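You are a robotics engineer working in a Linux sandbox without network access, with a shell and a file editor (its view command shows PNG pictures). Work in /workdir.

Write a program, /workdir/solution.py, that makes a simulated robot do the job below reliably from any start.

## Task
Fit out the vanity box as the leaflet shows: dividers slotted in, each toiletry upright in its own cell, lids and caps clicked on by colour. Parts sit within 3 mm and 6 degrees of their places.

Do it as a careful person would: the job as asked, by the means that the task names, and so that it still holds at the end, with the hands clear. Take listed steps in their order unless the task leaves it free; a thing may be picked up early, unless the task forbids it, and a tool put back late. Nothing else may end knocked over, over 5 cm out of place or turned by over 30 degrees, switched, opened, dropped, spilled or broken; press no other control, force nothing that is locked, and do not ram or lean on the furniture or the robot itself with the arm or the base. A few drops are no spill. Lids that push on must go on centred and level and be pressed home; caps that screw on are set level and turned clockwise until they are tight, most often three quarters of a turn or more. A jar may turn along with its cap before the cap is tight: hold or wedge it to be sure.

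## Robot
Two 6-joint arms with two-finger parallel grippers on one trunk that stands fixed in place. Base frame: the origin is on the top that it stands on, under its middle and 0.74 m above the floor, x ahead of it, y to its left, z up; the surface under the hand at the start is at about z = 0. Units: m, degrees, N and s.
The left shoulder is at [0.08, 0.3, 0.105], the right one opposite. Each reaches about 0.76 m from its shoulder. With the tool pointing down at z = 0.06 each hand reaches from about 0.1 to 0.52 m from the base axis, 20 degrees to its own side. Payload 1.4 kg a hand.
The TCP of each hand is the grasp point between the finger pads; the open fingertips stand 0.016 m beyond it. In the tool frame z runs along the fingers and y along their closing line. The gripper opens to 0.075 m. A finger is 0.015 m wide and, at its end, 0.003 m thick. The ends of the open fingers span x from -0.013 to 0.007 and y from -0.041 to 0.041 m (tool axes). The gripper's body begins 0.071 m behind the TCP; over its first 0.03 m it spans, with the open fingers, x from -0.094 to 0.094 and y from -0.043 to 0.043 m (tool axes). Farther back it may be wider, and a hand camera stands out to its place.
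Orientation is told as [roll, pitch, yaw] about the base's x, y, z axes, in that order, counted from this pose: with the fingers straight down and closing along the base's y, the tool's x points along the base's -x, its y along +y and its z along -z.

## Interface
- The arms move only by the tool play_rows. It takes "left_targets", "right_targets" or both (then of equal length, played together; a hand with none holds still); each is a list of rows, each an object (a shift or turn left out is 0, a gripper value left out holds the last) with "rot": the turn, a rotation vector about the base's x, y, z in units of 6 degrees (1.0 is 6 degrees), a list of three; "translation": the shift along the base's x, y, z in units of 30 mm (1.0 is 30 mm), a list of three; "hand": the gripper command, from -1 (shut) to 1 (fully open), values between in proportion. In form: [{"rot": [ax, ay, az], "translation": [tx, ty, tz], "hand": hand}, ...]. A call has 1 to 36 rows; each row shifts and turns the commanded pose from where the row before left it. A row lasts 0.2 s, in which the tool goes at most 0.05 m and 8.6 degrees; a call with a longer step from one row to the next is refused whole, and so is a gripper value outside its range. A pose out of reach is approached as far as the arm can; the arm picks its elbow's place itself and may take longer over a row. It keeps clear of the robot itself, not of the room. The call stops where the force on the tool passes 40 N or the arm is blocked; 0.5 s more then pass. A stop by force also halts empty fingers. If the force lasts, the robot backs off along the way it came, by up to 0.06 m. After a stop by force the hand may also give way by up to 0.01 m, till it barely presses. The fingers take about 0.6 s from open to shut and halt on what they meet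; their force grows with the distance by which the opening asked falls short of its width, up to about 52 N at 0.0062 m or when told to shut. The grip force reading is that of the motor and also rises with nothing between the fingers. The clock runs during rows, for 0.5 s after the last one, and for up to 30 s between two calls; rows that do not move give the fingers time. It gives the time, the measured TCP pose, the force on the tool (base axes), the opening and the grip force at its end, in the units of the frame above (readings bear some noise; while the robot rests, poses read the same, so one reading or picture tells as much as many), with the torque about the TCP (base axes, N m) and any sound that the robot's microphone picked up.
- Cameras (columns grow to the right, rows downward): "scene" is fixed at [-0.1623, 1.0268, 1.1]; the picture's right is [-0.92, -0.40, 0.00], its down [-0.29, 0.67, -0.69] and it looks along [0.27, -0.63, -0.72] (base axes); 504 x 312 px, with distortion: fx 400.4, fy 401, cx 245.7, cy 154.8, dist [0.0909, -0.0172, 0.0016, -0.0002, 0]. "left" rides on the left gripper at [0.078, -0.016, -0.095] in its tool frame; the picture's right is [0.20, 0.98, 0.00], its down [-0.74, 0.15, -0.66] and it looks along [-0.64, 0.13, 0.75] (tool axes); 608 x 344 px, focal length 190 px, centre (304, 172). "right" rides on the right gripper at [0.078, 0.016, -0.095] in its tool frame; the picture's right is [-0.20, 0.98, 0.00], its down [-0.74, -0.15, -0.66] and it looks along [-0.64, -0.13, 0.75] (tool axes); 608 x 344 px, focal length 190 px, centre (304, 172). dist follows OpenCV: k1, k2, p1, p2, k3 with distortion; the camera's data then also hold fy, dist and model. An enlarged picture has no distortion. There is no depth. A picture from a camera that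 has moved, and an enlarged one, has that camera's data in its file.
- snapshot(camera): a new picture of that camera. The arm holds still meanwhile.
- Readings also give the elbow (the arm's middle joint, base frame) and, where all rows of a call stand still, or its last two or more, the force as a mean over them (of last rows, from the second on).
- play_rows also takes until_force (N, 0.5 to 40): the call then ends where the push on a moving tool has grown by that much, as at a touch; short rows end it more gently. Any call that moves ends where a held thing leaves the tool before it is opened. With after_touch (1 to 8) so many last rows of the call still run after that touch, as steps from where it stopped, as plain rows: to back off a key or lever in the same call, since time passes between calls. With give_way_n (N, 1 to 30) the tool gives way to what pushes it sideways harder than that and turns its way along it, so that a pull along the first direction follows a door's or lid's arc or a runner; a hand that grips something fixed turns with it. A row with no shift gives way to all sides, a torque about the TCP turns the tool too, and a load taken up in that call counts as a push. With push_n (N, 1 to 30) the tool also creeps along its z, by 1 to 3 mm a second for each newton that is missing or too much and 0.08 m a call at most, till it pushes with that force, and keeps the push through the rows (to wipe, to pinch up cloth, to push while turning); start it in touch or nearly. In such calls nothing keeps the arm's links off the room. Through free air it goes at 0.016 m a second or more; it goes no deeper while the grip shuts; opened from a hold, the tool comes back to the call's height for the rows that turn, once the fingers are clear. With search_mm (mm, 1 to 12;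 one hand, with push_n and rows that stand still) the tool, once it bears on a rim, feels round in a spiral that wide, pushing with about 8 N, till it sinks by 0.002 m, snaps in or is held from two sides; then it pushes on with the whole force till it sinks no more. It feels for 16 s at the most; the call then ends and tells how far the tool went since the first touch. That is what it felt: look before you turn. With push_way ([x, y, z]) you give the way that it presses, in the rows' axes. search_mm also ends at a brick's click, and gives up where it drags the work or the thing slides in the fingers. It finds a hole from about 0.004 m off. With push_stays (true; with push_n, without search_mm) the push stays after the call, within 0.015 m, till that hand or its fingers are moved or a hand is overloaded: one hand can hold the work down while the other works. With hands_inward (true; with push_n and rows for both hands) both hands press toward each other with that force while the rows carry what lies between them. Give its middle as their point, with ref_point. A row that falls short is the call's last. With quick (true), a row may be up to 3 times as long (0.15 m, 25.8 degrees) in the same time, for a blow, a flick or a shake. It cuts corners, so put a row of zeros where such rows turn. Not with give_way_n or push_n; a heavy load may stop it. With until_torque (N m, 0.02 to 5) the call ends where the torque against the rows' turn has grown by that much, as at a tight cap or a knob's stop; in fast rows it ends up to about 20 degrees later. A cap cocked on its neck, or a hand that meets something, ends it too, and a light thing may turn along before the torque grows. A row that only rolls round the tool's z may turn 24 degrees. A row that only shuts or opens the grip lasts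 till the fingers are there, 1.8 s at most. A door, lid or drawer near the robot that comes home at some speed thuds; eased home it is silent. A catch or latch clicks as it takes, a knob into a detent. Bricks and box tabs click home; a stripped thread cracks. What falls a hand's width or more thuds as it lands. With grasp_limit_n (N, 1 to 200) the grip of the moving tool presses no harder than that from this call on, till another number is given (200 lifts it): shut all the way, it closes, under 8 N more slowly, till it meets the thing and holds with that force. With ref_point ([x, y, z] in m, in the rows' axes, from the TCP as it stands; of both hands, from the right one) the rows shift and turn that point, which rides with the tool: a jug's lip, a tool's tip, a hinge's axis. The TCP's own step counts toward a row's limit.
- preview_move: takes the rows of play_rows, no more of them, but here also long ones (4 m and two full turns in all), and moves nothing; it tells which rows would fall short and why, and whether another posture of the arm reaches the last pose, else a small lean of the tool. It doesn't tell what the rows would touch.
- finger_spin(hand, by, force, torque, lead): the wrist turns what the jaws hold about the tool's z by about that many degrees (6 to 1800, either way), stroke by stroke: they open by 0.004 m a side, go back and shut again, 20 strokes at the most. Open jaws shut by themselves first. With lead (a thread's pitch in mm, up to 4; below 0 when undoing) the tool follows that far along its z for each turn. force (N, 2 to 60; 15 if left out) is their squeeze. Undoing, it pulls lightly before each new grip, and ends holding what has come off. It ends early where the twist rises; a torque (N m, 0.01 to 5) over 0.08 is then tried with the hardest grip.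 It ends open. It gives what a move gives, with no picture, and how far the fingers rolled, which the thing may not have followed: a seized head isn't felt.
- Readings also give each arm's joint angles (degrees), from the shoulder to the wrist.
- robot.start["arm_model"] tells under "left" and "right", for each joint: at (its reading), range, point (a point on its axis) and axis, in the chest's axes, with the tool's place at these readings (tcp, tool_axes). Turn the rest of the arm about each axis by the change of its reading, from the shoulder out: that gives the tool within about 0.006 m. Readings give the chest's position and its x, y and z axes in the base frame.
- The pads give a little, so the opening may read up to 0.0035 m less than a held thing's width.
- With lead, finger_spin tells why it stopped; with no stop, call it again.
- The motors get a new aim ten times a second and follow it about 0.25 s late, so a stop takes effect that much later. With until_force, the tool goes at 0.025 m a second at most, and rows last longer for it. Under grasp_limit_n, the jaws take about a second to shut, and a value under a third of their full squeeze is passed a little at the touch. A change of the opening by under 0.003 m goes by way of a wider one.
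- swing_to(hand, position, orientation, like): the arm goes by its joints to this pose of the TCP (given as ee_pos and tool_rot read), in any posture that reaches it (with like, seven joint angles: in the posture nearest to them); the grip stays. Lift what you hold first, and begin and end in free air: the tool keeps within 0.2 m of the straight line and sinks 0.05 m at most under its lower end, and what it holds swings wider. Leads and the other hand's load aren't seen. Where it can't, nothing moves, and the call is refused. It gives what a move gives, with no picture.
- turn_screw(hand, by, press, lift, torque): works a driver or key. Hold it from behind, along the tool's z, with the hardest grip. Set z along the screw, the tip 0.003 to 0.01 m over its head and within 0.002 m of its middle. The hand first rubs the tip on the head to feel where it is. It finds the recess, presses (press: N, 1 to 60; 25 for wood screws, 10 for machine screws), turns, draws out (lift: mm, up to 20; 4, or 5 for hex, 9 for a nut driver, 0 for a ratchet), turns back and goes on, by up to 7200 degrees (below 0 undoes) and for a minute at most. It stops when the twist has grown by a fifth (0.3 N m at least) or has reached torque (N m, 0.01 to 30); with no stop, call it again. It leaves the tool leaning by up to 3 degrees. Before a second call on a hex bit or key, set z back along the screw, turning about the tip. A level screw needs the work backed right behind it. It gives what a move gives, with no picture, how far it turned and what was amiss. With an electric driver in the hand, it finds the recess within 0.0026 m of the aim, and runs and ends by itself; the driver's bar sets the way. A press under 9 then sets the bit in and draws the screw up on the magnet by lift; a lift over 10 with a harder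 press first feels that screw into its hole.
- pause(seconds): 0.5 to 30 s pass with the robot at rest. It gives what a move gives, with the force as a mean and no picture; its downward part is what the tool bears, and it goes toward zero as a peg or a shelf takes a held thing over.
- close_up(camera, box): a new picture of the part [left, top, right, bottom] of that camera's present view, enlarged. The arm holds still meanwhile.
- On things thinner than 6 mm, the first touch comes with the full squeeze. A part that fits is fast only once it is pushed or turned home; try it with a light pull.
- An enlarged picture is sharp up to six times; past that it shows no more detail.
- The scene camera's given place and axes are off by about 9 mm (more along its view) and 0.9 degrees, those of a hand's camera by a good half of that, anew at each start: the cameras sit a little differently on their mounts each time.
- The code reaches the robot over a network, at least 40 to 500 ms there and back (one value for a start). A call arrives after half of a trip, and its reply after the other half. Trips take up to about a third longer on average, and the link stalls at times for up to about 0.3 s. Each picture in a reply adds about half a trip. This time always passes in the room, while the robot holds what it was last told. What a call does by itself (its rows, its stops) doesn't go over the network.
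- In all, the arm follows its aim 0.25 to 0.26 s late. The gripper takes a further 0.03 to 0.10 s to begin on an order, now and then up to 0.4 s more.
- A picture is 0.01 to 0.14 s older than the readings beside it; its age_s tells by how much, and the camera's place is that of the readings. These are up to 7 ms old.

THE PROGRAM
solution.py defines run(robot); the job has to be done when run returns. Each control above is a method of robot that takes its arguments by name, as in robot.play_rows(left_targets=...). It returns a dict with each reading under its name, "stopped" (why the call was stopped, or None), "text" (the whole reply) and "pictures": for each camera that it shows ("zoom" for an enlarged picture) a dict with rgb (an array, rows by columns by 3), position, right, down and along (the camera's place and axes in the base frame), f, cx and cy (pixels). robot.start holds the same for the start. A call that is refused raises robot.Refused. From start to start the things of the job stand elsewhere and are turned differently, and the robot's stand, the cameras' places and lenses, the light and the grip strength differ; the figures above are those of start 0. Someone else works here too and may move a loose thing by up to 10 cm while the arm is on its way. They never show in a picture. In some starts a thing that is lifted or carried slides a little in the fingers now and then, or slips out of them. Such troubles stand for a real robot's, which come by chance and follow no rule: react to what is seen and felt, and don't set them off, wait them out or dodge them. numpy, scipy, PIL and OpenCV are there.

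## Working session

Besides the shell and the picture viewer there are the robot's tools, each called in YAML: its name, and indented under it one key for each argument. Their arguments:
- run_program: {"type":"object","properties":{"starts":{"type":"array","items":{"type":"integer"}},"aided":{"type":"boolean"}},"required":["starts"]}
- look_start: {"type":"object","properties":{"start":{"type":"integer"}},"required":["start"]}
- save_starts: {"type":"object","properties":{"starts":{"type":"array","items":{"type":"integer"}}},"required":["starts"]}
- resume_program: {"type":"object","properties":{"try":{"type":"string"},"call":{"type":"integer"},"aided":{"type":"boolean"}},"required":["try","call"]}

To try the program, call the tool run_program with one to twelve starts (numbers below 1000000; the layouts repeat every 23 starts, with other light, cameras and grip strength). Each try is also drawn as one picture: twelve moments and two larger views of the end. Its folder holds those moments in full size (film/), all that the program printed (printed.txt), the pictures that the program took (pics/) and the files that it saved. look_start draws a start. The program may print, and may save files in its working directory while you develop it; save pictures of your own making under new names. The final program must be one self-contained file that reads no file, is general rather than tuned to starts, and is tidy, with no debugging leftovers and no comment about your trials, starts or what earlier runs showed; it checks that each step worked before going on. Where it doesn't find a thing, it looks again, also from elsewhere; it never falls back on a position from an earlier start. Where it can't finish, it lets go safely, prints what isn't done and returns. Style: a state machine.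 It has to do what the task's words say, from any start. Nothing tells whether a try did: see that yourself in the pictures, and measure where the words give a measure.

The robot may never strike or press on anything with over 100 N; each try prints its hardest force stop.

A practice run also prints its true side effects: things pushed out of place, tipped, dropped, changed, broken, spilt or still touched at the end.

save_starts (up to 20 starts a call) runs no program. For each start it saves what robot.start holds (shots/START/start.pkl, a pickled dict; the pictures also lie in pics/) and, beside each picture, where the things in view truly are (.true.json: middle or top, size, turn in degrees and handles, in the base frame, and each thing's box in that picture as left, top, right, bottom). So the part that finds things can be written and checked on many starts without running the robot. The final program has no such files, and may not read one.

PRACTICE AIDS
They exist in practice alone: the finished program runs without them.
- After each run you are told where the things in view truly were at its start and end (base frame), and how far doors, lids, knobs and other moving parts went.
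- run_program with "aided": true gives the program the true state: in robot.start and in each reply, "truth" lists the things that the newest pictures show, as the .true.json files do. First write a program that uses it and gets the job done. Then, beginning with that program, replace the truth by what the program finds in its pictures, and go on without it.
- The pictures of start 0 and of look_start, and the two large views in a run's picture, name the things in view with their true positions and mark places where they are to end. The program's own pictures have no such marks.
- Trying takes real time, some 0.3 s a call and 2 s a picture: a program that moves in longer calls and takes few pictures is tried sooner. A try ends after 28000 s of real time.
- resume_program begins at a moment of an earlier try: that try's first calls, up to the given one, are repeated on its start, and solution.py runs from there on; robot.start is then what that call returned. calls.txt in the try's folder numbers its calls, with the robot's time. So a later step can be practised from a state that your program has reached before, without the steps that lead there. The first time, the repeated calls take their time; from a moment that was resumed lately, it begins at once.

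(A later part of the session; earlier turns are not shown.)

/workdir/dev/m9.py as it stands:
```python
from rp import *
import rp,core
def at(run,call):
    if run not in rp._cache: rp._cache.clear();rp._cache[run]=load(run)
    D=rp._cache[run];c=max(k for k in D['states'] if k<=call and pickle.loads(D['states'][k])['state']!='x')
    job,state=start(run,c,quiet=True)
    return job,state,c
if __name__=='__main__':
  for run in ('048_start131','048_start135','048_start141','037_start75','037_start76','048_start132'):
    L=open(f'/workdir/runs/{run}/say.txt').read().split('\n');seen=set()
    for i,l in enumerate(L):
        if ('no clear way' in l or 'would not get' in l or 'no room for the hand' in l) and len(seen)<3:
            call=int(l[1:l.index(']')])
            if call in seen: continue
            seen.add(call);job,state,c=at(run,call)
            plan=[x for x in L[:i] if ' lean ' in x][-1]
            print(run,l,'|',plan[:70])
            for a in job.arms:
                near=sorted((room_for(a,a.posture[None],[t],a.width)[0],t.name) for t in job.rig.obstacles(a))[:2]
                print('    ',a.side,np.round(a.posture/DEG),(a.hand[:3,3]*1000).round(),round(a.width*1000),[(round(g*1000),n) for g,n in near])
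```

```bash
cd /workdir; cat src/n_job.py
```

```text
# ---------------------------------------------------------------- the job, as a state machine

ATTEMPTS, TROUBLES = 10, 30
DEPTH = (RIM - FLOOR) * MM


class Job:
    """Each state is a method that does one step, checks it, and returns the next state."""

    def __init__(self, robot):
        self.rng, self.refusal = np.random.default_rng(0), robot.Refused
        self.room = Room(self.rng)
        self.rig = Rig(Link(robot), self.room, self.rng)
        self.arms, self.calibration = self.rig.arms, Calibration(self.rig.arms, self.room)
        self.shots, self.surveys, self.troubles, self.interrupted, self.reviewed = [], 0, 0, None, False
        self.part, self.seen, self.leg, self.witness, self.snaps, self.retries = None, None, None, None, 0, 0

    def run(self, state):
        while state:
            try:
                checkpoint(self, state)  # dev
                state = state()
            except (Trouble, self.refusal) as trouble:
                print(f"{state.__name__}, {self.part.name if self.part else 'the table'}: {trouble}")
                say("TROUBLE", trouble)  # dev
                self.troubles += 1
                self.room.box_lost |= isinstance(trouble, BoxLost)
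                self.interrupted = self.interrupted if state in (self.recover, self.seek_box) else state
                state = self.recover if self.troubles < TROUBLES + 8 else self.give_up

    # -- getting to know the arms and the table

    def wake(self):
        for arm in self.arms:
            arm.swing_up()
            self.rig.park(arm)
        return self.calibrate

    def calibrate(self):
        """Each arm looks at the box from several postures, which tells its errors."""
        box = self.room.box
        middle = np.array([(0.33 + x, 0.03 + y, 0) for x in (-0.12, 0.12) for y in (-0.25, 0, 0.25)])
        rim = np.array([(x, y, RIM * MM) for x in (-0.1, 0, 0.1) for y in (-0.09, 0, 0.09)])
        for arm in self.arms:
            shots, been = [], []
            while len(self.calibration.sightings[arm]) < 6:
                if len(shots) == 14:
                    raise Trouble("the box does not show")
                points = middle if box.T is None else apply(box.T, rim)
                shots.append(self.rig.face(points, arm, distance=0.27 if shots else 0.38, unlike=been).look())
                been.append(arm.posture)
                arm.white = table_colour(shots)
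                shots[-1].balance(arm.white)
                self.calibration.add_fingers(shots[-1])
                self.calibration.add_box(shots[-1])
            self.shots += shots
            self.rig.park(arm)
        self.room.bound(self.room.back, min(self.room.right, box.T[1, 3] - 0.52))
        return self.survey

    def table_cells(self):
        y = self.room.box.T[1, 3]
        return np.array([(x, y + aside, 0.02) for x in np.arange(0, 0.7, 0.035) for aside in np.arange(-0.6, 0.62, 0.035)
                         if x < 0.5 or abs(aside) > 0.18])

    def survey(self):
        """Looks over the table, again and from elsewhere for as long as something is missing."""
        room, cells = self.room, self.table_cells()
        need = np.ones(len(cells)) if not self.surveys else self.rng.uniform(0.5, 1, len(cells))
        self.surveys += 1
        for arm in self.arms:
            self.rig.park(self.rig.other(arm))
            for shot in self.rig.scan(arm, cells, need, 4 if self.surveys > 1 else 6):
                self.calibration.add_box(shot)
                self.shots = self.shots[-47:] + [shot]
        for shot in self.shots:
            shot.place()
            shot.balance(shot.arm.white)
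        if room.leaflet.T is None:
            room.top = table_top((-0.2, -1.1), (1.0, 1.1))
            room.find_walls(self.shots)
            room.find_leaflet(self.shots)
        if any(board.T is None for board in room.boards):
            room.find_boards(self.shots)
        if any(thing.T is None for thing in [room.leaflet] + room.boards):
            return self.survey if self.surveys < 8 else self.give_up
        room.find_dividers(self.shots)
        for part in sorted(room.parts, key=lambda part: (part.kind == "cover", part.paint == "white", -part.reach)):
            if part.T is None:
                room.find_part(part, self.shots, *room.table)
        say("survey", [p.name for p in room.parts if p.T is None])  # dev
        if any(part.T is None for part in room.parts) and self.surveys < 3:
            return self.survey
        room.unsure = False
        return self.orient

    def orient(self):
        """Tells the box's front from its back."""
        for k in range(4):
            if self.room.find_front(self.shots):
                self.shots = []
                return self.choose
            T = self.room.box.T @ flat_pose(0, 0, k * np.pi)
            wall = apply(T, np.array([(x, -96, z) for x in (-60, 0, 60) for z in (12, 40)]) * MM)
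            if T[0, 1] > -0.5:
                self.shots.append(self.rig.face(wall, elevation=40, facing=[-T[:3, 1]]).look(wall))
        raise Trouble("the box's front does not show")

    # -- one part after the other

    def choose(self):
        """The first part in the leaflet's order that is not in its place."""
        self.part, self.leg, self.witness, self.snaps, self.retries = None, None, None, self.rig.link.snaps, 0
        self.room.unsure = False
        for part in self.room.parts:
            if not part.placed and self.worth_trying(part) and (not part.host or part.host.placed):
                self.part, self.reviewed = part, False
                part.attempts += 1
                return self.seek if part.T is None or part.lost else self.approach
        return self.finish if self.reviewed else self.review

    def worth_trying(self, part):
        return part.attempts < ATTEMPTS and self.troubles < TROUBLES

    @property
    def snapped(self):
        return self.part.host and self.rig.link.snaps > self.snaps

    def approach(self):
        """Plans a carry, goes over the part and looks whether it lies as the plan takes it to."""
        part, room, as_planned = self.part, self.room, False
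        for _ in range(4):
            if not part.top_known and not room.stands_upright(part):
                return self.read_print
            if as_planned:
                return self.grasp
            leg = self.leg = plan_leg(part, room, self.arms)
            if not leg:
                return self.seek
            hand = leg.start @ leg.grip
            say(part.name, leg.arm.side, "final" * leg.final, np.round(leg.note, 1), "lean", round(np.arctan2(leg.grip[0, 2] + leg.grip[1, 2], -leg.grip[2, 2]) / DEG), (leg.grip[:3, 3] / MM).round())  # dev
            height = max(0.045, part.corners[:, 2].max() - hand[2, 3] + 0.035)
            self.rig.hover(leg.arm, hand, height, *np.linspace(WIDEST, leg.width + 2 * PLAY, 3))
            if not self.sight(leg.arm, leg.start):
                part.shunned.append((leg.arm, hand))
                return self.seek
            say("off plan", (twist_to(leg.start, self.seen) * U6).round(1))  # dev
            shift, turn = norm(part.centre - part.at(leg.start).centre), norm(twist_to(leg.start, part.T)[3:])
            as_planned = shift < 8 * MM and turn < 6 * DEG
        if not as_planned:
            raise Trouble("its pose is unclear")
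        return self.grasp

    def sight(self, arm, like):
        """Finds the part from where an arm's camera is; tells whether it shows."""
        T = self.room.recognise(self.part, arm.look(around(self.part, 15 * MM)))
        if T is not None:
            self.part.T = self.seen = nearest_turn(self.part, T, like)
            self.room.ground(self.part)
        return T is not None

    def read_print(self):
        """Looks at the printed sides of a carton or tub that is not standing, to tell its top from its foot."""
        part, been = self.part, []
        while not part.top_known and len(been) < 4:
            sides = unit([side + 0.4 * EZ for side in (part.T[:3, 1], -part.T[:3, 1]) if side[2] > -0.5])
            arm = self.rig.face(part.corners, distance=0.17, facing=sides, unlike=been)
            been.append(arm.posture)
            if not self.sight(arm, part.T):
                return self.seek
        part.top_known, part.attempts = True, part.attempts - 0.5
        return self.choose

    def grasp(self):
        """Brings the fingers round the part, shuts them and lifts it."""
        part, leg, arm = self.part, self.leg, self.leg.arm
        hand = self.seen @ leg.grip
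        opening = self.rig.opening_for(arm, part.T @ leg.grip, leg.width, part, part.host)
        arm.open_to(opening)
        if opening - leg.width < 11 * MM:
            entry = part.at(self.seen).corners[:, 2].max() - hand[2, 3] + 0.02
            self.rig.descend(arm, hand, entry)
            arm.settle(shifted(hand, entry * way_out(hand)), TIPS, 1.2 * MM, 3)
        if self.rig.descend(arm, hand, 3 * MM) > 6 * MM:
            raise Trouble("the fingers do not get round it")
        arm.settle(hand, TIPS, (0.7 if part.kind == "cover" else 1.0 if part.kind == "divider" else 1.5) * MM, 4)
        say("grasp miss", (twist_to(hand, arm.hand) * U6).round(1), "opening", round(opening / MM))  # dev
        if norm((arm.hand - hand)[:3, 3]) > 5 * MM:
            raise Trouble("the fingers do not get round it")
        arm.open_to(0, grasp_limit_n=25 if part.kind == "carton" else 200)
        say("width", round((arm.width - leg.width) / MM, 1))  # dev
        if not -4.5 * MM < arm.width - leg.width < 3 * MM or arm.width < MM:
            raise Trouble("the grip is amiss")
        arm.held, arm.hold = part, centred(inv(leg.grip), inv(arm.hand) @ self.seen)
        return self.carry if self.lift(self.rig.withdraw) else self.release

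    def lift(self, go_up):
        """Takes the held part up; tells whether it comes free. A divider that takes the box along is pushed home instead."""
        part, arm, room = self.part, self.leg.arm, self.room
        start, before = arm.hand, room.box.at(room.box.T)
        slotted = part.kind == "divider" and room.in_box(part.centre) and part.corners[:, 2].min() < RIM * MM
        go_up(arm, room.lift_for(part, part.T))
        if not slotted:
            return True
        with suppress(BoxLost):
            self.rig.watch_box(arm)
            say("box moved", norm(room.box.corners - before.corners).max().round(4))  # dev
            if norm(room.box.corners - before.corners).max() < 8 * MM:
                return True
        room.move_box(before.T, part)
        self.rig.descend(arm, start, 0, False)
        arm.press(self.target(), PAD * EZ, 12)
        say("wedged")  # dev
        return False

    def carry(self):
        """Takes the part over the end of its leg."""
        part, leg, arm = self.part, self.leg, self.leg.arm
        self.rig.hover(arm, leg.end @ inv(arm.hold), self.room.lift_for(part, leg.end) + 3 * MM, arm.width)
        self.witness = None
        if not leg.final:
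            return self.set_down
        return {"divider": self.slot_in, "cover": self.put_on}.get(part.kind, self.stand_in)

    def set_down(self):
        """Leaves the part on the table, to be taken anew."""
        part, arm = self.part, self.leg.arm
        self.rig.watch_held(arm, [arm.look(around(part, 8 * MM))], 6)
        hand = self.leg.end @ inv(arm.hold)
        self.rig.descend(arm, hand, 8 * MM)
        for depth in np.arange(-4, 13, 3) * MM:
            if self.rig.descend(arm, hand, -depth, False) > 3 * MM:
                break
        say("set down", round(depth / MM), (twist_to(hand, arm.hand) * U6).round(1))  # dev
        self.let_go()
        self.room.ground(part)
        part.attempts -= 0.5
        return self.choose

    def let_go(self):
        part, arm = self.part, self.leg.arm
        arm.relax()
        arm.held = None
        arm.open_to(self.rig.opening_for(arm, arm.hand, self.leg.width, part, part.host))
        self.rig.withdraw(arm, max(0.04, part.corners[:, 2].max() - arm.hand[2, 3] + 0.03))

    def target(self):
        """The hand's pose with the held part in its place."""
        return nearest_turn(self.part, self.room.goal(self.part), self.part.T) @ inv(self.leg.arm.hold)

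    def measure(self, error, points=None, beside=None):
        """Finds, with both cameras, how the held part stands to the box, if it has shifted by up to so many mm."""
        part, arm = self.part, self.leg.arm
        own = self.rig.watch_box(arm)
        shots = [own if points is None else arm.look(points)] + self.rig.testimony(self.witness, points)
        self.rig.watch_held(arm, shots, error, beside)
        if hand_gap(arm, self.target()[None], arm.width + PLAY, self.room.obstacles(part, part.host))[0] < 0:
            raise Trouble("as it is held, there is no room for the fingers")

    def line_up(self, above, points, tolerance, tries=6):
        """Brings the held part so far above its place, with some of its points true to a tolerance."""
        arm, hand = self.leg.arm, self.target()
        if arm.hand[2, 3] > hand[2, 3] + above + 6 * MM:
            self.rig.descend(arm, hand, above + MM)
        arm.settle(shifted(hand, above * EZ), apply(arm.hold, points), tolerance, tries)
        say("line up", round(above / MM), (twist_to(shifted(hand, above * EZ) @ arm.hold, self.part.T) * U6).round(1))  # dev

    def stand_in(self):
        """Lowers a bottle, tin, tub, carton or pot into its cell."""
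        part, arm, rig = self.part, self.leg.arm, self.rig
        foot = 0.02 * np.array([EX, -EX]) * (not part.round)
        axis = np.vstack([foot, 0.6 * part.size * EZ])
        points = np.vstack([part.corners, part.at(self.room.goal(part)).corners + 0.02 * EZ])
        self.witness = rig.call_witness(arm, points, [arm.hand[:3, 1], -arm.hand[:3, 1]], 45)
        self.measure(6, around(part, 10 * MM))
        self.line_up(DEPTH + 3 * MM, axis, 1.2 * MM)
        for above in (DEPTH - 12 * MM, 4 * MM):
            if rig.descend(arm, self.target(), above) > 5 * MM:
                raise Trouble("it does not go into its cell")
        rig.watch_box(arm)
        self.line_up(0.7 * MM, axis, 0.65 * MM, 9)
        return self.release

    def slot_in(self):
        """Lowers a divider level into its slots, while the other hand's camera watches both its ends."""
        part, arm, rig = self.part, self.leg.arm, self.rig
        ends = np.array([EX, -EX]) * part.size[0] / 2
        points = np.vstack([part.corners, part.at(self.room.goal(part)).corners + DEPTH * EZ])
        self.witness = rig.call_witness(arm, points, [part.T[:3, 1], -part.T[:3, 1]], 40)
        for error, above in ((6, 5 * MM), (1.5, 1.5 * MM)):
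            self.measure(error)
            self.line_up(DEPTH + above, ends, 0.7 * MM)
        self.line_up(DEPTH - 2.5 * MM, ends, 0.8 * MM, 4)
        hand = self.target()
        for above in (DEPTH - 12 * MM, 12 * MM, -2 * MM):
            rig.descend(arm, hand, above, above > 0)
            if above < 0:
                arm.press(hand, PAD * EZ, 6)
            rig.watch_held(arm, rig.testimony(self.witness) or [rig.watch_box(arm)], 3)
            heights = apply(part.T, ends)[:, 2] - self.room.goal(part)[2, 3]
            say("lowered", round(above / MM), (heights / MM).round(1), (twist_to(hand, arm.hand) * U6).round(1))  # dev
            if heights.max() > max(above, 0) + 6 * MM:
                raise Trouble("it sticks in its slots")
        return self.release

    def put_on(self):
        """Sets a cap or lid centred and level over its neck and presses it until it snaps."""
        part, host, arm, rig = self.part, self.part.host, self.leg.arm, self.rig
        rim, neck = 0.02 * COMPASS, host.size[2] - part.home[2, 3]
        points = np.vstack([around(part, 6 * MM), host.corners[host.shape.corners[:, 2] > 0.6 * host.size[2]]])
        self.witness = rig.call_witness(arm, points, [arm.hand[:3, 1], -arm.hand[:3, 1]], 35)
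        self.measure(5, points, {host: STANDING})
        for _ in range(3):
            self.line_up(neck + 5 * MM, rim, 0.7 * MM)
            self.measure(1.5, points, {host: STANDING})
            say("host", (twist_to(nearest_turn(host, self.room.goal(host), host.T), host.T) * U6).round(1))  # dev
            self.line_up(neck + 1.5 * MM, rim, 0.55 * MM, 8)
            self.line_up(neck - 2.5 * MM, rim, 0.8 * MM, 3)
            hand = self.target()
            short = rig.descend(arm, hand, 0, False)
            say("seated", round(short / MM, 1), (twist_to(hand, arm.hand) * U6).round(1))  # dev
            if self.snapped or short < 0.55 * neck:
                self.press(hand, arm.hold[:3, 3], (5, 9, 13, 17))
                return self.release
        raise Trouble("it does not go over its neck")

    def press(self, hand, point, forces):
        """Bears down harder and harder until the cover snaps."""
        for force in forces:
            if not self.snapped:
                self.leg.arm.press(hand, point, force)
                say("press", force, (twist_to(hand, self.leg.arm.hand) * U6).round(1), self.rig.link.reading[self.leg.arm.side + "_ft_force"], self.snapped)  # dev

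    def push_home(self):
        """Presses with the shut fingers on a cover that sits on its neck but has not snapped."""
        part, arm = self.part, self.leg.arm
        arm.open_to(0)
        tip = FINGERTIP[apply(arm.hand, FINGERTIP)[:, 2].argmin()]
        hand = shifted(arm.hand, apply(part.T, part.size[2] * EZ) - apply(arm.hand, tip))
        arm.settle(shifted(hand, 5 * MM * EZ), np.array([tip, 0 * tip]), MM)
        self.press(hand, tip, (3, 10, 17, 24))
        self.rig.withdraw(arm, 0.04)
        return self.check if self.snapped else self.choose

    def release(self):
        self.let_go()
        return self.check

    def check(self):
        """Looks whether the part is in its place. A cover that has snapped on is one with its host from here on."""
        if self.snapped:
            self.part.placed, self.part = True, self.part.host
            self.part.wear_cover()
            grips_of.cache_clear()
        part, arm, room = self.part, self.leg.arm, self.room
        part.placed = False
        self.rig.spread(arm)
        self.rig.watch_box(arm)
        points = around(part, 6 * MM)
        shown = room.inspect(part, [arm.look(points)] + self.rig.testimony(self.witness, points))
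        say("check", shown and room.is_home(part, 2 * MM), (twist_to(nearest_turn(part, room.goal(part), part.T), part.T) * U6).round(1), true_error(self, part))  # dev
        if part.host:
            return self.push_home if shown and room.is_home(part, 4 * MM) else self.choose
        part.placed = shown and room.is_home(part, part.leeway) or self.second_look(part, part.leeway)
        if part.placed and part.kind == "divider":
            part.T = nearest_turn(part, room.goal(part), part.T)
        return self.choose

    def second_look(self, part, leeway, shots=()):
        """Whether close views from both hands, with the fingers out of the way, show a part in its place."""
        closer = self.rig.views(around(part.at(self.room.goal(part)), 8 * MM), 0.18, 1)
        shown = self.room.inspect(part, [*closer, *shots])
        say("second look", part.name, shown, (twist_to(nearest_turn(part, self.room.goal(part), part.T), part.T) * U6).round(1), true_error(self, part))  # dev
        return shown and self.room.is_home(part, leeway)

    def review(self):
        """Looks at the toiletries once more, as any of them may have been jostled since its check."""
        room = self.room
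        toiletries = [part for part in room.parts if part.placed and part.kind in ("round", "carton")]
        shots = self.rig.views(np.vstack([thing.corners for thing in [room.box] + toiletries]), 0.24, 2) if toiletries else []
        for part in toiletries:
            if not (room.inspect(part, shots) and room.is_home(part, 2 * MM)):
                part.placed = self.second_look(part, max(2.4 * MM, part.leeway), shots)
            say("review", part.name, part.placed, (twist_to(nearest_turn(part, room.goal(part), part.T), part.T) * U6).round(1), true_error(self, part))  # dev
        self.reviewed = True
        return self.choose

    def seek(self):
        """Looks for a part that is not where it was thought to be: close by at first, then all over the table."""
        part, room = self.part, self.room
        last = None if part.T is None else part.centre[:2]
        if last is not None and not part.lost:
            part.missed_at.append(part.centre)
        part.T, part.lost, room.unsure, shots, been = None, False, True, [], []
        cells = self.table_cells()
        need = np.ones(len(cells))
        for radius in (0.14, 0.22, None, None)[2 * (last is None):]:
            if radius:
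                points = np.r_[last, 0.02] + radius * np.array([(x, y, 0) for x in (-0.7, 0, 0.7) for y in (-0.7, 0, 0.7)])
                for _ in range(3):
                    shots.append(self.rig.face(points, distance=0.18 + radius, elevation=60, unlike=been).look())
                    been.append(shots[-1].arm.posture)
                area = np.maximum(last - radius, room.table[0]), np.minimum(last + radius, room.table[1])
            else:
                for arm in self.arms:
                    self.rig.park(self.rig.other(arm))
                    shots += self.rig.scan(arm, cells, need, 5)
                area = room.table
            room.find_part(part, shots, *area, RIM)
            if part.T is not None:
                break
        if part.T is None:
            part.attempts += 2
        return self.choose

    def seek_box(self):
        """Finds the box anew, with the camera of a free hand."""
        room, been = self.room, []
        rim = np.array([(x, y, RIM * MM) for x in (-0.17, 0, 0.17) for y in (-0.17, 0, 0.17)])
        for _ in range(4):
            for arm in self.arms:
                if not arm.held:
                    shot = self.rig.face(apply(room.box.T, rim), arm, distance=0.36, unlike=been).look()
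                    been.append(arm.posture)
                    if room.find_box(shot, *(each.held for each in self.arms)):
                        return self.resume
        raise Trouble("the box does not show")

    def recover(self):
        """After any trouble: backs off with what is still held, or else with open fingers."""
        for arm in self.arms:
            arm.relax()
        if self.leg:
            part, leg, arm = self.part, self.leg, self.leg.arm
            if arm.held and self.snapped:
                return self.release
            part.shunned.append((arm, (leg.end if arm.held else leg.start) @ leg.grip))
            if arm.held:
                arm.open_to(0)
                if arm.width < max(MM, leg.width - 6 * MM):
                    arm.held, part.lost = None, True
            if arm.held and not self.lift(self.rig.back_off):
                return self.release
            if not arm.held and arm.hand[2, 3] < 0.13:
                if arm.width < leg.width + PLAY:
                    arm.open_to(leg.width + 2 * PLAY)
                self.rig.back_off(arm, 0.05)
        for arm in self.arms:
            self.rig.back_off(arm, 0)
        return self.seek_box if self.room.box_lost else self.resume

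    def resume(self):
        """Picks the job up again after a trouble."""
        self.retries += 1
        if not self.part:
            return self.interrupted
        if self.leg and self.leg.arm.held:
            return self.replan
        if self.snapped or self.interrupted in (self.release, self.check) and self.retries < 5:
            return self.check
        return self.choose

    def replan(self):
        """Goes on with the part as it is held: to its place twice more, then by way of a new grip, or else back."""
        part = self.part
        part.attempts += 1
        leg = plan_leg(part, self.room, self.arms, self.worth_trying(part) and (self.retries < 3 or part.kind == "divider"))
        if leg:
            self.leg = leg
        elif part.kind == "divider" and self.worth_trying(part):
            return self.square_up
        else:
            self.leg.end, self.leg.final = self.seen, False
        return self.carry

    def square_up(self):
        """Rests the low end of a divider that has turned in the fingers on the box's rim; in a light grip it turns back."""
        part, leg, arm = self.part, self.leg, self.leg.arm
        swing = twist_to(arm.hold, inv(leg.grip))[4]
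        hold = turned(arm.hold, swing * EY, PAD * EZ)
        hand = nearest_turn(part, self.room.goal(part), leg.end) @ pose(14 * MM * EY + DEPTH * EZ) @ inv(hold)
        along = (hand @ arm.hold)[:3, 0]
        hand = shifted(hand, -np.sign(along[2]) * (3 * MM + 0.03 * abs(swing)) * unit(along * [1, 1, 0]))
        self.rig.hover(arm, hand, 0.85 * abs(swing) * part.size[0] + 8 * MM, arm.width)
        arm.open_to(0, grasp_limit_n=10)
        self.rig.descend(arm, hand, -MM)
        arm.open_to(0, grasp_limit_n=200)
        arm.hold = hold
        self.rig.withdraw(arm, 0.015)
        return self.carry

    def finish(self):
        for arm in self.arms:
            self.rig.park(arm)
        return self.report

    def give_up(self):
        """Lowers whatever is held until it meets something, and lets it go."""
        for arm in self.arms:
            with suppress(Trouble, self.refusal):
                if arm.held:
                    self.rig.descend(arm, arm.hand, 4 * MM - arm.held.corners[:, 2].min(), False)
            with suppress(Trouble, self.refusal):
                arm.held = None
                arm.relax()
                arm.open_to(WIDEST)
                self.rig.withdraw(arm, 0.08)
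        return self.report

    def report(self):
        missing = [part.name for part in self.room.parts if not part.placed]
        print("Not done: " + ", ".join(missing) if missing else "The vanity box is fitted out.")


def centred(planned, found):
    """How a part sits in the fingers once they have squared it: as planned across the pads, as found along them."""
    twist = twist_to(planned, found)
    pad = apply(inv(planned), PAD * EZ)
    T = turned(planned, twist[4] * EY, PAD * EZ)
    return shifted(T, (apply(found, pad) - PAD * EZ) * [1, 0, 1])


def run(robot):
    job = Job(robot)
    job.run(job.wake)
```

```bash
cd /workdir; cat src/g_arm.py; cat dev/rp.py; cd dev; python3 m9.py
```

```text
# ---------------------------------------------------------------- the arms

class Trouble(Exception):
    """A step did not go as planned."""


class OutOfBounds(Trouble):
    """The robot would not make a move in full, so it was not begun."""


class BoxLost(Trouble):
    """The box does not show where it was."""


class Link:
    """The connection to the robot.

    It keeps the arms, the latest readings, the count of covers heard to snap on, and the pose each hand was last told.
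    """

    def __init__(self, robot):
        self.robot, self.reading, self.snaps = robot, dict(robot.start), 0
        self.aims = {side: self.measured(side) for side in SIDES}
        self.arms = [Arm(self, side) for side in SIDES]

    def measured(self, side):
        R = Rotation.from_euler("xyz", self.reading[side + "_tool_rot"], degrees=True).as_matrix()
        return pose(self.reading[side + "_ee_pos"], R @ DOWN)

    def call(self, control, **arguments):
        reply = getattr(self.robot, control)(**arguments)
        self.reading.update(reply)
        heard = str(reply.get("heard"))
        self.snaps += ("snap" in heard or "click" in heard) - ("pop" in heard)
        return reply

    def play(self, arm, rows, aim, **options):
        """Plays rows that end at an aim, and returns why the robot stopped (None if it did not).

        A stop sets both aims to where the hands are. After a row that falls short, the aim can only be guessed.
        """
        lead = twist_to(self.measured(arm.side), self.aims[arm.side])
        reply = self.call("play_rows", **{arm.side + "_targets": rows}, **options)
        self.aims[arm.side] = aim
        if reply["stopped"] or "now the measured one" in reply["text"]:
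            for each in self.arms:
                self.aims[each.side], each.drift = self.measured(each.side), np.zeros(6)
        elif arm.side + " hand out of reach" in reply["text"]:
            self.aims[arm.side], arm.astray = nudged(self.measured(arm.side), lead), True
        return reply["stopped"]


def in_steps(poses):
    """The poses, with more between those that are too far apart for one row."""
    steps = [poses[0]]
    for start, end in zip(poses, poses[1:]):
        twist = twist_to(start, end)
        count = int(max(norm(twist[:3]) / 0.048, norm(twist[3:]) / (8.3 * DEG))) + 1
        steps += [nudged(start, twist * k / count) for k in range(1, count + 1)]
    return np.array(steps)


def rows_for(poses):
    return [{"translation": (step[:3] / 0.03).tolist(), "rot": (step[3:] / (6 * DEG)).tolist()}
            for step in twist_to(poses[:-1], poses[1:])]


def camera_pose(picture):
    axes = np.array([picture["right"], picture["down"], picture["along"]]).T
    return pose(picture["position"], Rotation.from_matrix(axes).as_matrix())


# How far a joint trails its aim: unloaded, and for each N m that it bears.
FRICTION = np.array([0.24, 0.22, 0.19, 0.52, 0.42, 0.36]) * DEG
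LOAD_FRICTION = np.array([0, 0.07, 0.07, 0.07, 0.3, 0]) * DEG
PRESLIDE = 0.1 * DEG
STIFFNESS = np.array([80, 80, 80, 10, 10, 10])  # N m for each radian that a joint is held off its aim
LEVEL = np.array([1, 1, 0.4])  # in placing things, height matters less than the rest
SUBSETS = np.array(list(itertools.product((0.0, 1.0), repeat=6)))

# What calibration finds for an arm: the joints' offsets, their give per N m, and the twists of its foot and camera.
OFFSET, GIVE, FOOT, MOUNT = (slice(k, k + 6) for k in range(0, 24, 6))
USUAL_ERRORS = np.r_[np.zeros(6), np.array([0, 0.05, 0.2, 0.3, 1, 0]) * DEG, np.zeros(12)]
ERROR_SPREAD = np.r_[[2.5 * DEG] * 6, np.array([0.01, 0.06, 0.12, 0.3, 0.7, 0.01]) * DEG,
                     [6 * MM] * 3, 0.8 * DEG, 0.8 * DEG, 0.01 * DEG, [5 * MM] * 3, [0.5 * DEG] * 3]


class Arm:
    """One arm. Postures are true joint angles; the motors' readings differ from them by the calibrated errors."""

    def __init__(self, link, side):
        self.link, self.side = link, side
        picture = link.reading["pictures"][side]
        self.given_mount = inv(link.measured(side)) @ camera_pose(picture)
        self.focal, self.centre = picture["f"], np.array([picture["cx"], picture["cy"]]) - 0.5
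        self.size = np.array(picture["rgb"].shape[1::-1])
        self.errors, self.white = USUAL_ERRORS.copy(), np.full(3, 140.0)
        self.held, self.hold, self.drift, self.astray = None, None, np.zeros(6), False

    # -- where it is

    def slack(self, motors, errors):
        return errors[OFFSET] + errors[GIVE] * weight_torques(self.side, motors)

    def foot(self, errors):
        stand = pose(shoulder_axis(self.side))
        return nudged(stand, errors[FOOT]) @ inv(stand)

    def camera_for(self, motors, errors):
        hand = self.foot(errors) @ forward(self.side, motors + self.slack(motors, errors))
        return hand @ nudged(self.given_mount, errors[MOUNT])

    @property
    def base(self):
        return self.foot(self.errors)

    @property
    def mount(self):
        return nudged(self.given_mount, self.errors[MOUNT])

    @property
    def motors(self):
        return inverse(self.side, self.link.measured(self.side))

    @property
    def posture(self):
        return self.posture_at(self.motors)

    @property
    def hand(self):
        return self.hand_at(self.posture)

    @property
    def width(self):
        return self.link.reading[self.side + "_width"]

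    def posture_at(self, motors):
        return motors + self.slack(motors, self.errors)

    def hand_at(self, q):
        return self.base @ forward(self.side, q)

    def posture_for(self, T):
        return inverse(self.side, inv(self.base) @ T)

    def motors_for(self, q):
        return q - self.slack(q - self.slack(q, self.errors), self.errors)

    def room(self, q):
        return joint_room(self.motors_for(q))

    def way_up(self, hand):
        """The way up from a pose of the hand: plumb with a load, else within the plane of the fingers."""
        return EZ if self.held else way_out(hand)

    def limbs(self, q, margin=0.0):
        return Thing("arm", Balls(apply(self.base, link_balls(self.side, q)), LINK_RADII + margin * LINK_MARGINS), np.eye(4))

    def body(self, q, width, margin=0.0):
        """The arm as an obstacle."""
        centres, radii = hand_balls(self.side, round(width / MM))
        hand = Thing("hand", Balls(centres[radii > 0], radii[radii > 0] + margin), self.hand_at(q))
        return [self.limbs(q, margin), hand] + hand_things(self.side, hand.T, width)[:2]

    # -- moving

    def send(self, aims, opening=None, **options):
        """Plays the joints' aims, one a row; longer moves are first put to the robot, which may find them out of bounds."""
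        poses = [nudged(T, -self.drift) for T in forward(self.side, np.clip(aims, JOINT_LOW, JOINT_HIGH))]
        poses = in_steps([self.link.aims[self.side]] + poses)
        if len(poses) > 5:
            keys = np.unique(np.linspace(0, len(poses) - 1, 37).round().astype(int))
            verdict = self.link.robot.preview_move(**{self.side + "_targets": rows_for(poses[keys])})["text"]
            if "fall short" in verdict:
                say("preview", self.side, verdict[verdict.find("(row"):][:90], len(keys))  # dev
                raise OutOfBounds("the robot would not get there")
        for first in range(0, len(poses) - 1, 36):
            batch = poses[first:first + 37]
            self.play(rows_for(batch), batch[-1], opening, **options)
            if norm(twist_to(self.link.aims[self.side], batch[-1])[:3]) > 0.03:
                raise Trouble("the robot did not get there")

    def play(self, rows, aim, opening=None, **options):
        if opening is not None:
            rows[0]["hand"] = float(np.clip(2 * opening / WIDEST - 1, -1, 1))
        stopped = self.link.play(self, rows, aim, **options)
        if self.held:
            self.held.T = self.hand @ self.hold
        if stopped:
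            raise Trouble(stopped)

    def friction(self, motors):
        return FRICTION + LOAD_FRICTION * np.abs(weight_torques(self.side, motors))

    def give(self, motors, point, force):
        """How far the joints' aims must lie beyond them for a point in the tool's frame to bear down with so many N."""
        points, axes, T = chain(self.side, motors)
        return np.sum(np.cross(apply(T, point)[..., None, :] - points, -force * EZ) * axes, -1) / STIFFNESS

    def bearing(self, motors):
        """The aims at which the joints, without friction, would stay as they are under the load in the hand."""
        return motors + (self.give(motors, apply(self.hold, self.held.middle), -self.held.weight) if self.held else 0)

    @property
    def aims(self):
        aims = inverse(self.side, nudged(self.link.aims[self.side], self.drift))
        return self.motors if np.isnan(aims).any() else aims

    @property
    def lead(self):
        """How far each joint's aim is ahead of it."""
        return self.aims - self.bearing(self.motors)

    def draw(self, postures, **options):
        """Draws the joints through postures, one a row, with their aims ahead by as much as friction holds them back.

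        The robot's aim drifts a little from what it is told; afterwards the joints' lag shows by how much.
        """
        path = np.vstack([self.motors, self.motors_for(np.array(postures))])
        frictions = self.friction(path)
        leads = [np.clip(self.lead, -frictions[0], frictions[0])]
        for step, friction in zip(np.diff(path, axis=0), frictions[1:]):
            leads.append(np.sign(step) * friction + (leads[-1] - np.sign(step) * friction) * np.exp(-np.abs(step) / PRESLIDE))
        self.send(self.bearing(path[1:]) + leads[1:], **options)
        lead, friction, moved = leads[-1], frictions[-1], self.motors - path[0]
        slid = (np.abs(lead) > 0.8 * friction) & ((moved * np.sign(lead) > 1.5 * PRESLIDE) | (np.ptp(path, axis=0) > 2 * DEG))
        lag = np.where(slid, lead, np.clip(self.lead, -friction, friction))
        drift = twist_to(self.link.aims[self.side], forward(self.side, self.bearing(self.motors) + lag))
        self.drift = drift / max(1, norm(drift[:3]) / (14 * MM), norm(drift[3:]) / (3.5 * DEG))
        if len(postures) > 1: LINES.append(f"      drift {self.side[0]} {(drift * U6).round(1)} {self.held.name if self.held else ''} z{np.sign(forward(self.side, path[-1])[2, 3] - forward(self.side, path[max(0, len(path) - 4)])[2, 3])} q3 {self.motors[2] / DEG:.0f}")  # dev
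        if norm(forward(self.side, self.motors)[:3, 3] - forward(self.side, path[-1])[:3, 3]) > 22 * MM:
            self.astray = True
            raise Trouble("something holds the hand back")

    def paced(self, postures, speeds):
        """One posture a row along a path; speeds are the shares of full speed between its postures."""
        postures = np.array(postures)
        steps = twist_to(forward(self.side, postures[:-1]), forward(self.side, postures[1:]))
        rows = np.max([norm(steps[:, :3]) / 0.04, norm(steps[:, 3:]) / (6.5 * DEG),
                       np.abs(np.diff(postures, axis=0)).max(1) / (8 * DEG)], 0) / speeds
        marks = np.r_[0, np.cumsum(rows + 1e-9)]
        pace = np.r_[0.4, 0.75, np.ones(max(0, int(np.ceil(marks[-1] - 2.2)))), 0.7, 0.35] if marks[-1] > 1 else np.ones(1)
        times = np.cumsum(pace) / pace.sum() * marks[-1]
        return np.array([np.interp(times, marks, joint) for joint in postures.T]).T

    def follow(self, postures, speeds=1.0, **options):
        """Goes along a path that begins where the arm is."""
        rows = self.paced([self.posture, *postures], speeds)
        self.draw([*rows, rows[-1]], **options)

    def line_to(self, T):
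        """Postures along the straight line to a pose."""
        start = self.hand
        twist = twist_to(start, T)
        count = int(max(norm(twist[:3]) / (8 * MM), norm(twist[3:]) / (3 * DEG))) + 1
        postures = self.posture_for(np.array([nudged(start, twist * k / count) for k in range(1, count + 1)]))
        if self.room(postures).min() < -0.5 * DEG:
            raise Trouble("a pose is out of reach")
        return postures

    def glide(self, T, speed=0.4, **options):
        """Moves straight to a pose."""
        self.follow(self.line_to(T), speed, **options)

    def miss(self, T, points):
        """How far the worst of some points, given in the tool's frame, is from where the pose T would put it."""
        return norm((apply(self.hand, points) - apply(T, points)) * LEVEL).max()

    def nudge(self, T, points):
        """A step toward a pose close by. A joint that moves lands a little off, so only those move that are worth it."""
        arms = apply(self.hand, points) - self.hand[:3, 3]
        twists = np.kron(np.eye(2), self.base[:3, :3]) @ jacobian(self.side, self.posture)
        J = ((twists[:3].T[:, None] + np.cross(twists[3:].T[:, None], arms)) * LEVEL).reshape(6, -1).T
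        wanted, options = ((apply(T, points) - apply(self.hand, points)) * LEVEL).ravel(), []
        friction, lead = self.friction(self.motors), self.lead
        for moving in SUBSETS:
            A = J * moving
            step = np.linalg.solve(A.T @ A + len(points) * (0.3 * MM / DEG) ** 2 * np.eye(6), A.T @ wanted)
            scatter = moving * (0.03 * DEG + 0.12 * np.abs(np.sign(step) * friction - lead))
            options.append((np.sum((A @ step - wanted) ** 2) + np.sum((J * scatter) ** 2), step))
        return min(options, key=lambda each: each[0])[1]

    def settle(self, T, points, tolerance=0.8 * MM, tries=6):
        """Works the joints toward a pose nearby until the points are within the tolerance."""
        for _ in range(tries):
            if self.miss(T, points) < tolerance:
                return
            if self.miss(T, points) > 10 * MM:
                self.glide(T)
            else:
                self.draw([self.posture + self.nudge(T, points)])

    def press(self, T, point, force):
        """Keeps the hand at a pose while a point in the tool's frame bears down with so many N."""
        motors = self.motors_for(self.posture_for(T))
        give, friction = self.give(motors, point, force), self.friction(motors)
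        self.send(np.linspace(self.aims, motors + give + np.clip(give, -friction, friction), 4)[1:])

    def relax(self):
        """Stops pushing, wherever the hand is."""
        if (np.abs(self.lead) > 1.5 * self.friction(self.motors)).any():
            self.send(self.motors[None])

    def swing_up(self):
        """Lifts the hand a little by its joints, after which its aim is known."""
        T = forward(self.side, rise(self, self.motors, 0.02, self.way_up(self.hand))[-1])
        angles = Rotation.from_matrix(T[:3, :3] @ DOWN).as_euler("xyz", degrees=True)
        reply = self.link.call("swing_to", hand=self.side, position=T[:3, 3].tolist(), orientation=angles.tolist(),
                               like=self.link.reading[self.side + "_joint angles"])
        self.link.aims[self.side] = self.link.measured(self.side) if reply["stopped"] else T
        self.drift, self.astray = np.zeros(6), False
        if self.held:
            self.held.T = self.hand @ self.hold

    def open_to(self, width, **options):
        self.play([{}], self.link.aims[self.side], width, **options)

    # -- seeing

    def look(self, points=None):
        """A picture from the hand's camera, enlarged round the points if there are any."""
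        T, box = self.hand @ self.mount, None
        if points is not None:
            uv = np.clip(project(apply(inv(T), points), self.focal, self.centre), 0, self.size)
            half = min(0.5, max(0.1, ((np.ptp(uv, axis=0) / 2 + 12) / self.size).max())) * self.size
            middle = np.clip((uv.min(0) + uv.max(0)) / 2, half, self.size - half)
            if half[0] < 0.45 * self.size[0]:
                box = [int(x) for x in np.r_[middle - half, middle + half]]
        if box:
            picture = self.link.call("close_up", camera=self.side, box=box)["pictures"]["zoom"]
        else:
            picture = self.link.call("snapshot", camera=self.side)["pictures"][self.side]
        return Shot(picture, self, None if points is None else norm(points.mean(0) - T[:3, 3]))


FINEST = 0.33 * MM


class Shot(View):
    """A view from a hand, with the readings at which it was taken; at the given distance it is no finer than is of use."""

    def __init__(self, picture, arm, distance=None):
        scale = np.clip(np.round(8 * distance / FINEST / picture["f"]) / 8, 0.25, 1) if distance else 1
        rgb = cv2.resize(picture["rgb"], None, fx=scale, fy=scale, interpolation=cv2.INTER_AREA)
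        super().__init__(rgb, scale * picture["f"], scale * np.array([picture["cx"], picture["cy"]]) - 0.5, None, arm.white)
        self.arm, self.stance = arm, {each: (each.motors, each.width) for each in arm.link.arms}
        self.place()

    def place(self):
        """Works out where the camera and the robot were, by the present calibration."""
        self.robot = []
        for arm, (motors, width) in self.stance.items():
            q = arm.posture_at(motors)
            if arm is self.arm:
                self.T, self.riders = arm.hand_at(q) @ arm.mount, hand_things(arm.side, inv(arm.mount), width)
            self.robot += [arm.limbs(q)] if arm is self.arm else arm.body(q, width)
"""Replays the pictures of a recorded run from a checkpoint; motions are skipped. FITS collects every fit."""
from core import *
import core
class R: log=[]
FITS=[];CUR=dict(i=0,D=None)
class End(BaseException): pass
def advance(link,to_picture=True):
    D=CUR['D'];off=D.get('offset',0)
    while True:
        if CUR['i']-off>=len(D['log']) or CUR['i']>=CUR['stop']: raise End
        n,k,r,_=D['log'][CUR['i']-off]
        if n in('snapshot','close_up') and not to_picture: break
        CUR['i']+=1
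        if isinstance(r,str) or n=='preview_move': continue
        link.reading.update(r)
        if n in('snapshot','close_up'): break
    for a in link.arms:
        if a.held: a.held.T=a.hand@a.hold
    return k,r
def look(self,points=None):
    k,r=advance(self.link);assert k['camera']==self.side,(CUR['i'],k,self.side)
    s=Shot(list(r["pictures"].values())[0],self,None if points is None else norm(points.mean(0)-(self.hand@self.mount)[:3,3]));s.call=CUR['i'];return s
def moved(arm):
    try: advance(arm.link,False)
    except End: pass
Arm.look=look
for n in('send','draw','settle','follow','glide','press','relax','open_to','play'): setattr(Arm,n,lambda s,*a,**k:moved(s))
Rig.go=lambda s,arm,*a,**k:moved(arm)
Rig.hover=lambda s,arm,*a,**k:moved(arm)
Rig.descend=lambda s,arm,*a,**k:moved(arm) or 0
Rig.withdraw=lambda s,arm,*a,**k:moved(arm)
Rig.viewpoint=lambda s,arm,*a,**k:(arm.posture,0)
_init=Fit.__init__
def init(s,views,world,free,marks=(),stages=((1,7),(0,5),(0,2.5))):
    s.before={m:m.T for m in free};_init(s,views,world,free,marks,stages)
    s.after={m:m.T for m in list(free)+list(views)+list(world)};s.call=CUR['i'];s.free,s.marks,s.stages=free,marks,stages;FITS.append(s)
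Fit.__init__=init
_cache={}
def start(run,call,stop=None,quiet=False):
    if run not in _cache: _cache[run]=load(run)
    D=CUR['D']=_cache[run];CUR['i']=call
    later=sorted(c for c in D['states'] if c>call);CUR['stop']=stop or (later[0] if later else 10**9)
    core.REC=R;core.checkpoint=lambda j,s:None;core.say=(lambda *a:None) if quiet else lambda *a:print(f"[{CUR['i']}]",*a)
    class Rob:
        class Refused(Exception): pass
    FITS.clear()
    return restore(Rob(),pickle.loads(D['states'][call]))
def step(state):
    try: return state()
    except End: pass
    except Trouble as e: core.say('TROUBLE',e)
def show(fit,view,crop=None,scale=2,gamma=0.7):
    """Expected edge points after the fit: green where matched, red where not."""
    for m,T in fit.after.items(): m.T=T
    im=cv2.resize(np.uint8(255*(view.rgb/255)**gamma),None,fx=scale,fy=scale,interpolation=cv2.INTER_CUBIC);allu=[]
    for t in fit.things:
        P,uv,ac,pa,_=expected_edges(view,t,view.hiders+fit.world)
        if not len(uv): continue
        off,mer=seen_edges(view,uv,ac,pa,3);good=(mer*(np.abs(off)<1.1)).max(1)/0.3
        for u,g in zip(uv,np.minimum(good,1)): cv2.circle(im,tuple(np.int32(np.round(((u+0.5)*scale-0.5)*16))),16,(int(255*(1-g)),int(255*g),0),-1,cv2.LINE_AA,4)
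        allu+=list(uv)
    if crop and allu:
        lo=np.maximum(np.min(allu,0)-crop,0)*scale;hi=(np.max(allu,0)+crop)*scale;im=im[int(lo[1]):int(hi[1]),int(lo[0]):int(hi[0])]
    return im
def sheet(ims,w=400,h=300,cols=3):
    out=[]
    for i in ims:
        s=min(w/i.shape[1],h/i.shape[0]);i=cv2.resize(i,None,fx=s,fy=s,interpolation=cv2.INTER_AREA if s<1 else cv2.INTER_CUBIC)[:h,:w]
        c=np.zeros((h,w,3),np.uint8);c[:i.shape[0],:i.shape[1]]=i;out.append(c)
    tile(out,cols=cols,rgb=True)
048_start131 [191] TROUBLE no clear way | [191] short divider left final [4.6 1.2 1.4] lean 8 [-2.  0. 32.]
     left [ 33.  -4. 121.  62.  90. -61.] [276. 208.  76.] 53 [(21, 'long divider'), (22, 'long divider')]
     right [ 87.  14. 111.   2. 134.  72.] [165. 183. 133.] 4 [(21, 'arm'), (32, 'hand')]
048_start131 [193] TROUBLE no clear way | [193] short divider left final [8.3 3.1 1.4] lean -16 [ 3.  0. 37.]
     left [ 33.  -5. 111.  74.  90. -61.] [275. 208. 125.] 53 [(14, 'hand'), (32, 'finger')]
     right [ 87.  14. 111.   2. 134.  72.] [165. 183. 133.] 4 [(14, 'hand'), (15, 'finger')]
048_start131 [195] TROUBLE no clear way | [195] short divider left final [8.9 3.6 1.4] lean -8 [47.  0. 32.]
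     left [ 33.  -5.  99.  85.  90. -61.] [274. 208. 176.] 53 [(10, 'hand'), (25, 'finger')]
     right [ 87.  14. 111.   2. 134.  72.] [166. 183. 132.] 4 [(10, 'hand'), (23, 'finger')]
048_start135 [737] TROUBLE the robot would not get there | [733] balm pot right final [7.3 0.8 2.7] lean 35 [-6.  0. 48.]
     left [ -7. -16. 101.  70.  86. -49.] [315. 352. 217.] 3 [(46, 'arm'), (50, 'balm lid')]
     right [ 78.  39.  65.  38. 115.  28.] [221. 227.  92.] 70 [(10, 'sandal soap carton'), (17, 'cold cream pot')]
048_start135 [1004] TROUBLE there is no room for the hand | [1002] face clay lid right final [12.   6.5  1.9] lean -35 [ 6.  0. 18
     left [  1. -42. 111.  75.  91.   0.] [211. 300. 224.] 74 [(47, 'arm'), (47, 'balm lid')]
     right [34. 41. 86. 66. 18. 85.] [302.  67. 127.] 3 [(38, 'talc tin'), (50, 'arm')]
048_start135 [1039] TROUBLE there is no room for the hand | [1037] face clay lid right final [12.9  8.3  1.9] lean -35 [ 6.  0. 17
     left [  0. -42. 113.  74.  91.   0.] [214. 301. 219.] 63 [(46, 'arm'), (46, 'balm lid')]
     right [  1. -35.  90.  10.  91.   0.] [ 327. -295.  574.] 50 [(50, 'arm'), (50, 'balm lid')]
048_start141 [138] TROUBLE no clear way | [138] long divider left final [4.6 1.3 1.3] lean 8 [-2.  0. 32.]
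     left [ 59.  44.  57.  78.  89. -26.] [289. -46.  73.] 53 [(23, 'long divider'), (24, 'vanity box')]
     right [ 90. -35. 157.  -6. 155. 113.] [193. -24. 180.] 4 [(35, 'hand'), (45, 'arm')]
037_start76 [651] TROUBLE there is no room for the hand | [649] henna carton right final [7.1 0.8 2. ] lean 16 [-0. -3. 74.]
     left [  0. -42. 112.  75.  90.   1.] [213. 304. 225.] 5 [(35, 'arm'), (35, 'balm lid')]
     right [ 47.  38.  59.  60.  78. -21.] [377.  67. 110.] 65 [(8, 'cotton bud tub'), (17, 'sandal soap carton')]
037_start76 [1011] TROUBLE no clear way | [1011] face clay lid left final [9.9 4.6 2. ] lean -35 [ 6.  0. 18.]
     left [18. 21. 85. 73. 82. 96.] [398. 126. 115.] 75 [(22, 'henna carton'), (33, 'sandal soap carton')]
     right [ 57.   2. 109.  24. 104.  96.] [306.  77. 168.] 5 [(35, 'hand'), (50, 'arm')]
037_start76 [1013] TROUBLE no clear way | [1013] face clay lid left final [13.9  4.6  2. ] lean -35 [ 6.  0. 18.
     left [18. 20. 75. 82. 82. 96.] [398. 127. 163.] 75 [(50, 'arm'), (50, 'balm pot')]
     right [ 57.   2. 109.  24. 104.  96.] [306.  77. 169.] 5 [(37, 'hand'), (50, 'arm')]
048_start132 [712] TROUBLE the robot would not get there | [705] cold cream pot right  [10.   0.8  3. ] lean 0 [ 0.  0. 28.]
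     left [ -0. -42. 112.  75.  90.   0.] [215. 301. 222.] 5 [(-32, 'arm'), (44, 'balm lid')]
     right [ 72.  43.  51.  55. 125.  44.] [290. 189. 126.] 75 [(-18, 'hand'), (1, 'finger')]
048_start132 [722] TROUBLE the robot would not get there | [718] cold cream pot right  [11.   1.8  3. ] lean 0 [ 0.  0. 38.]
     left [ -0. -42. 112.  75.  90.   0.] [215. 301. 222.] 5 [(-32, 'arm'), (44, 'balm lid')]
     right [ 72.  43.  50.  56. 125.  44.] [291. 188. 131.] 75 [(-18, 'hand'), (-1, 'finger')]
048_start132 [726] TROUBLE the robot would not get there | [722] cold cream pot right  [12.   2.8  3. ] lean 0 [ 0.  0. 38.]
     left [ -0. -42. 112.  75.  90.   0.] [215. 301. 222.] 5 [(-32, 'arm'), (44, 'balm lid')]
     right [ 72.  43.  50.  56. 125.  44.] [291. 188. 131.] 75 [(-18, 'hand'), (-1, 'finger')]
```

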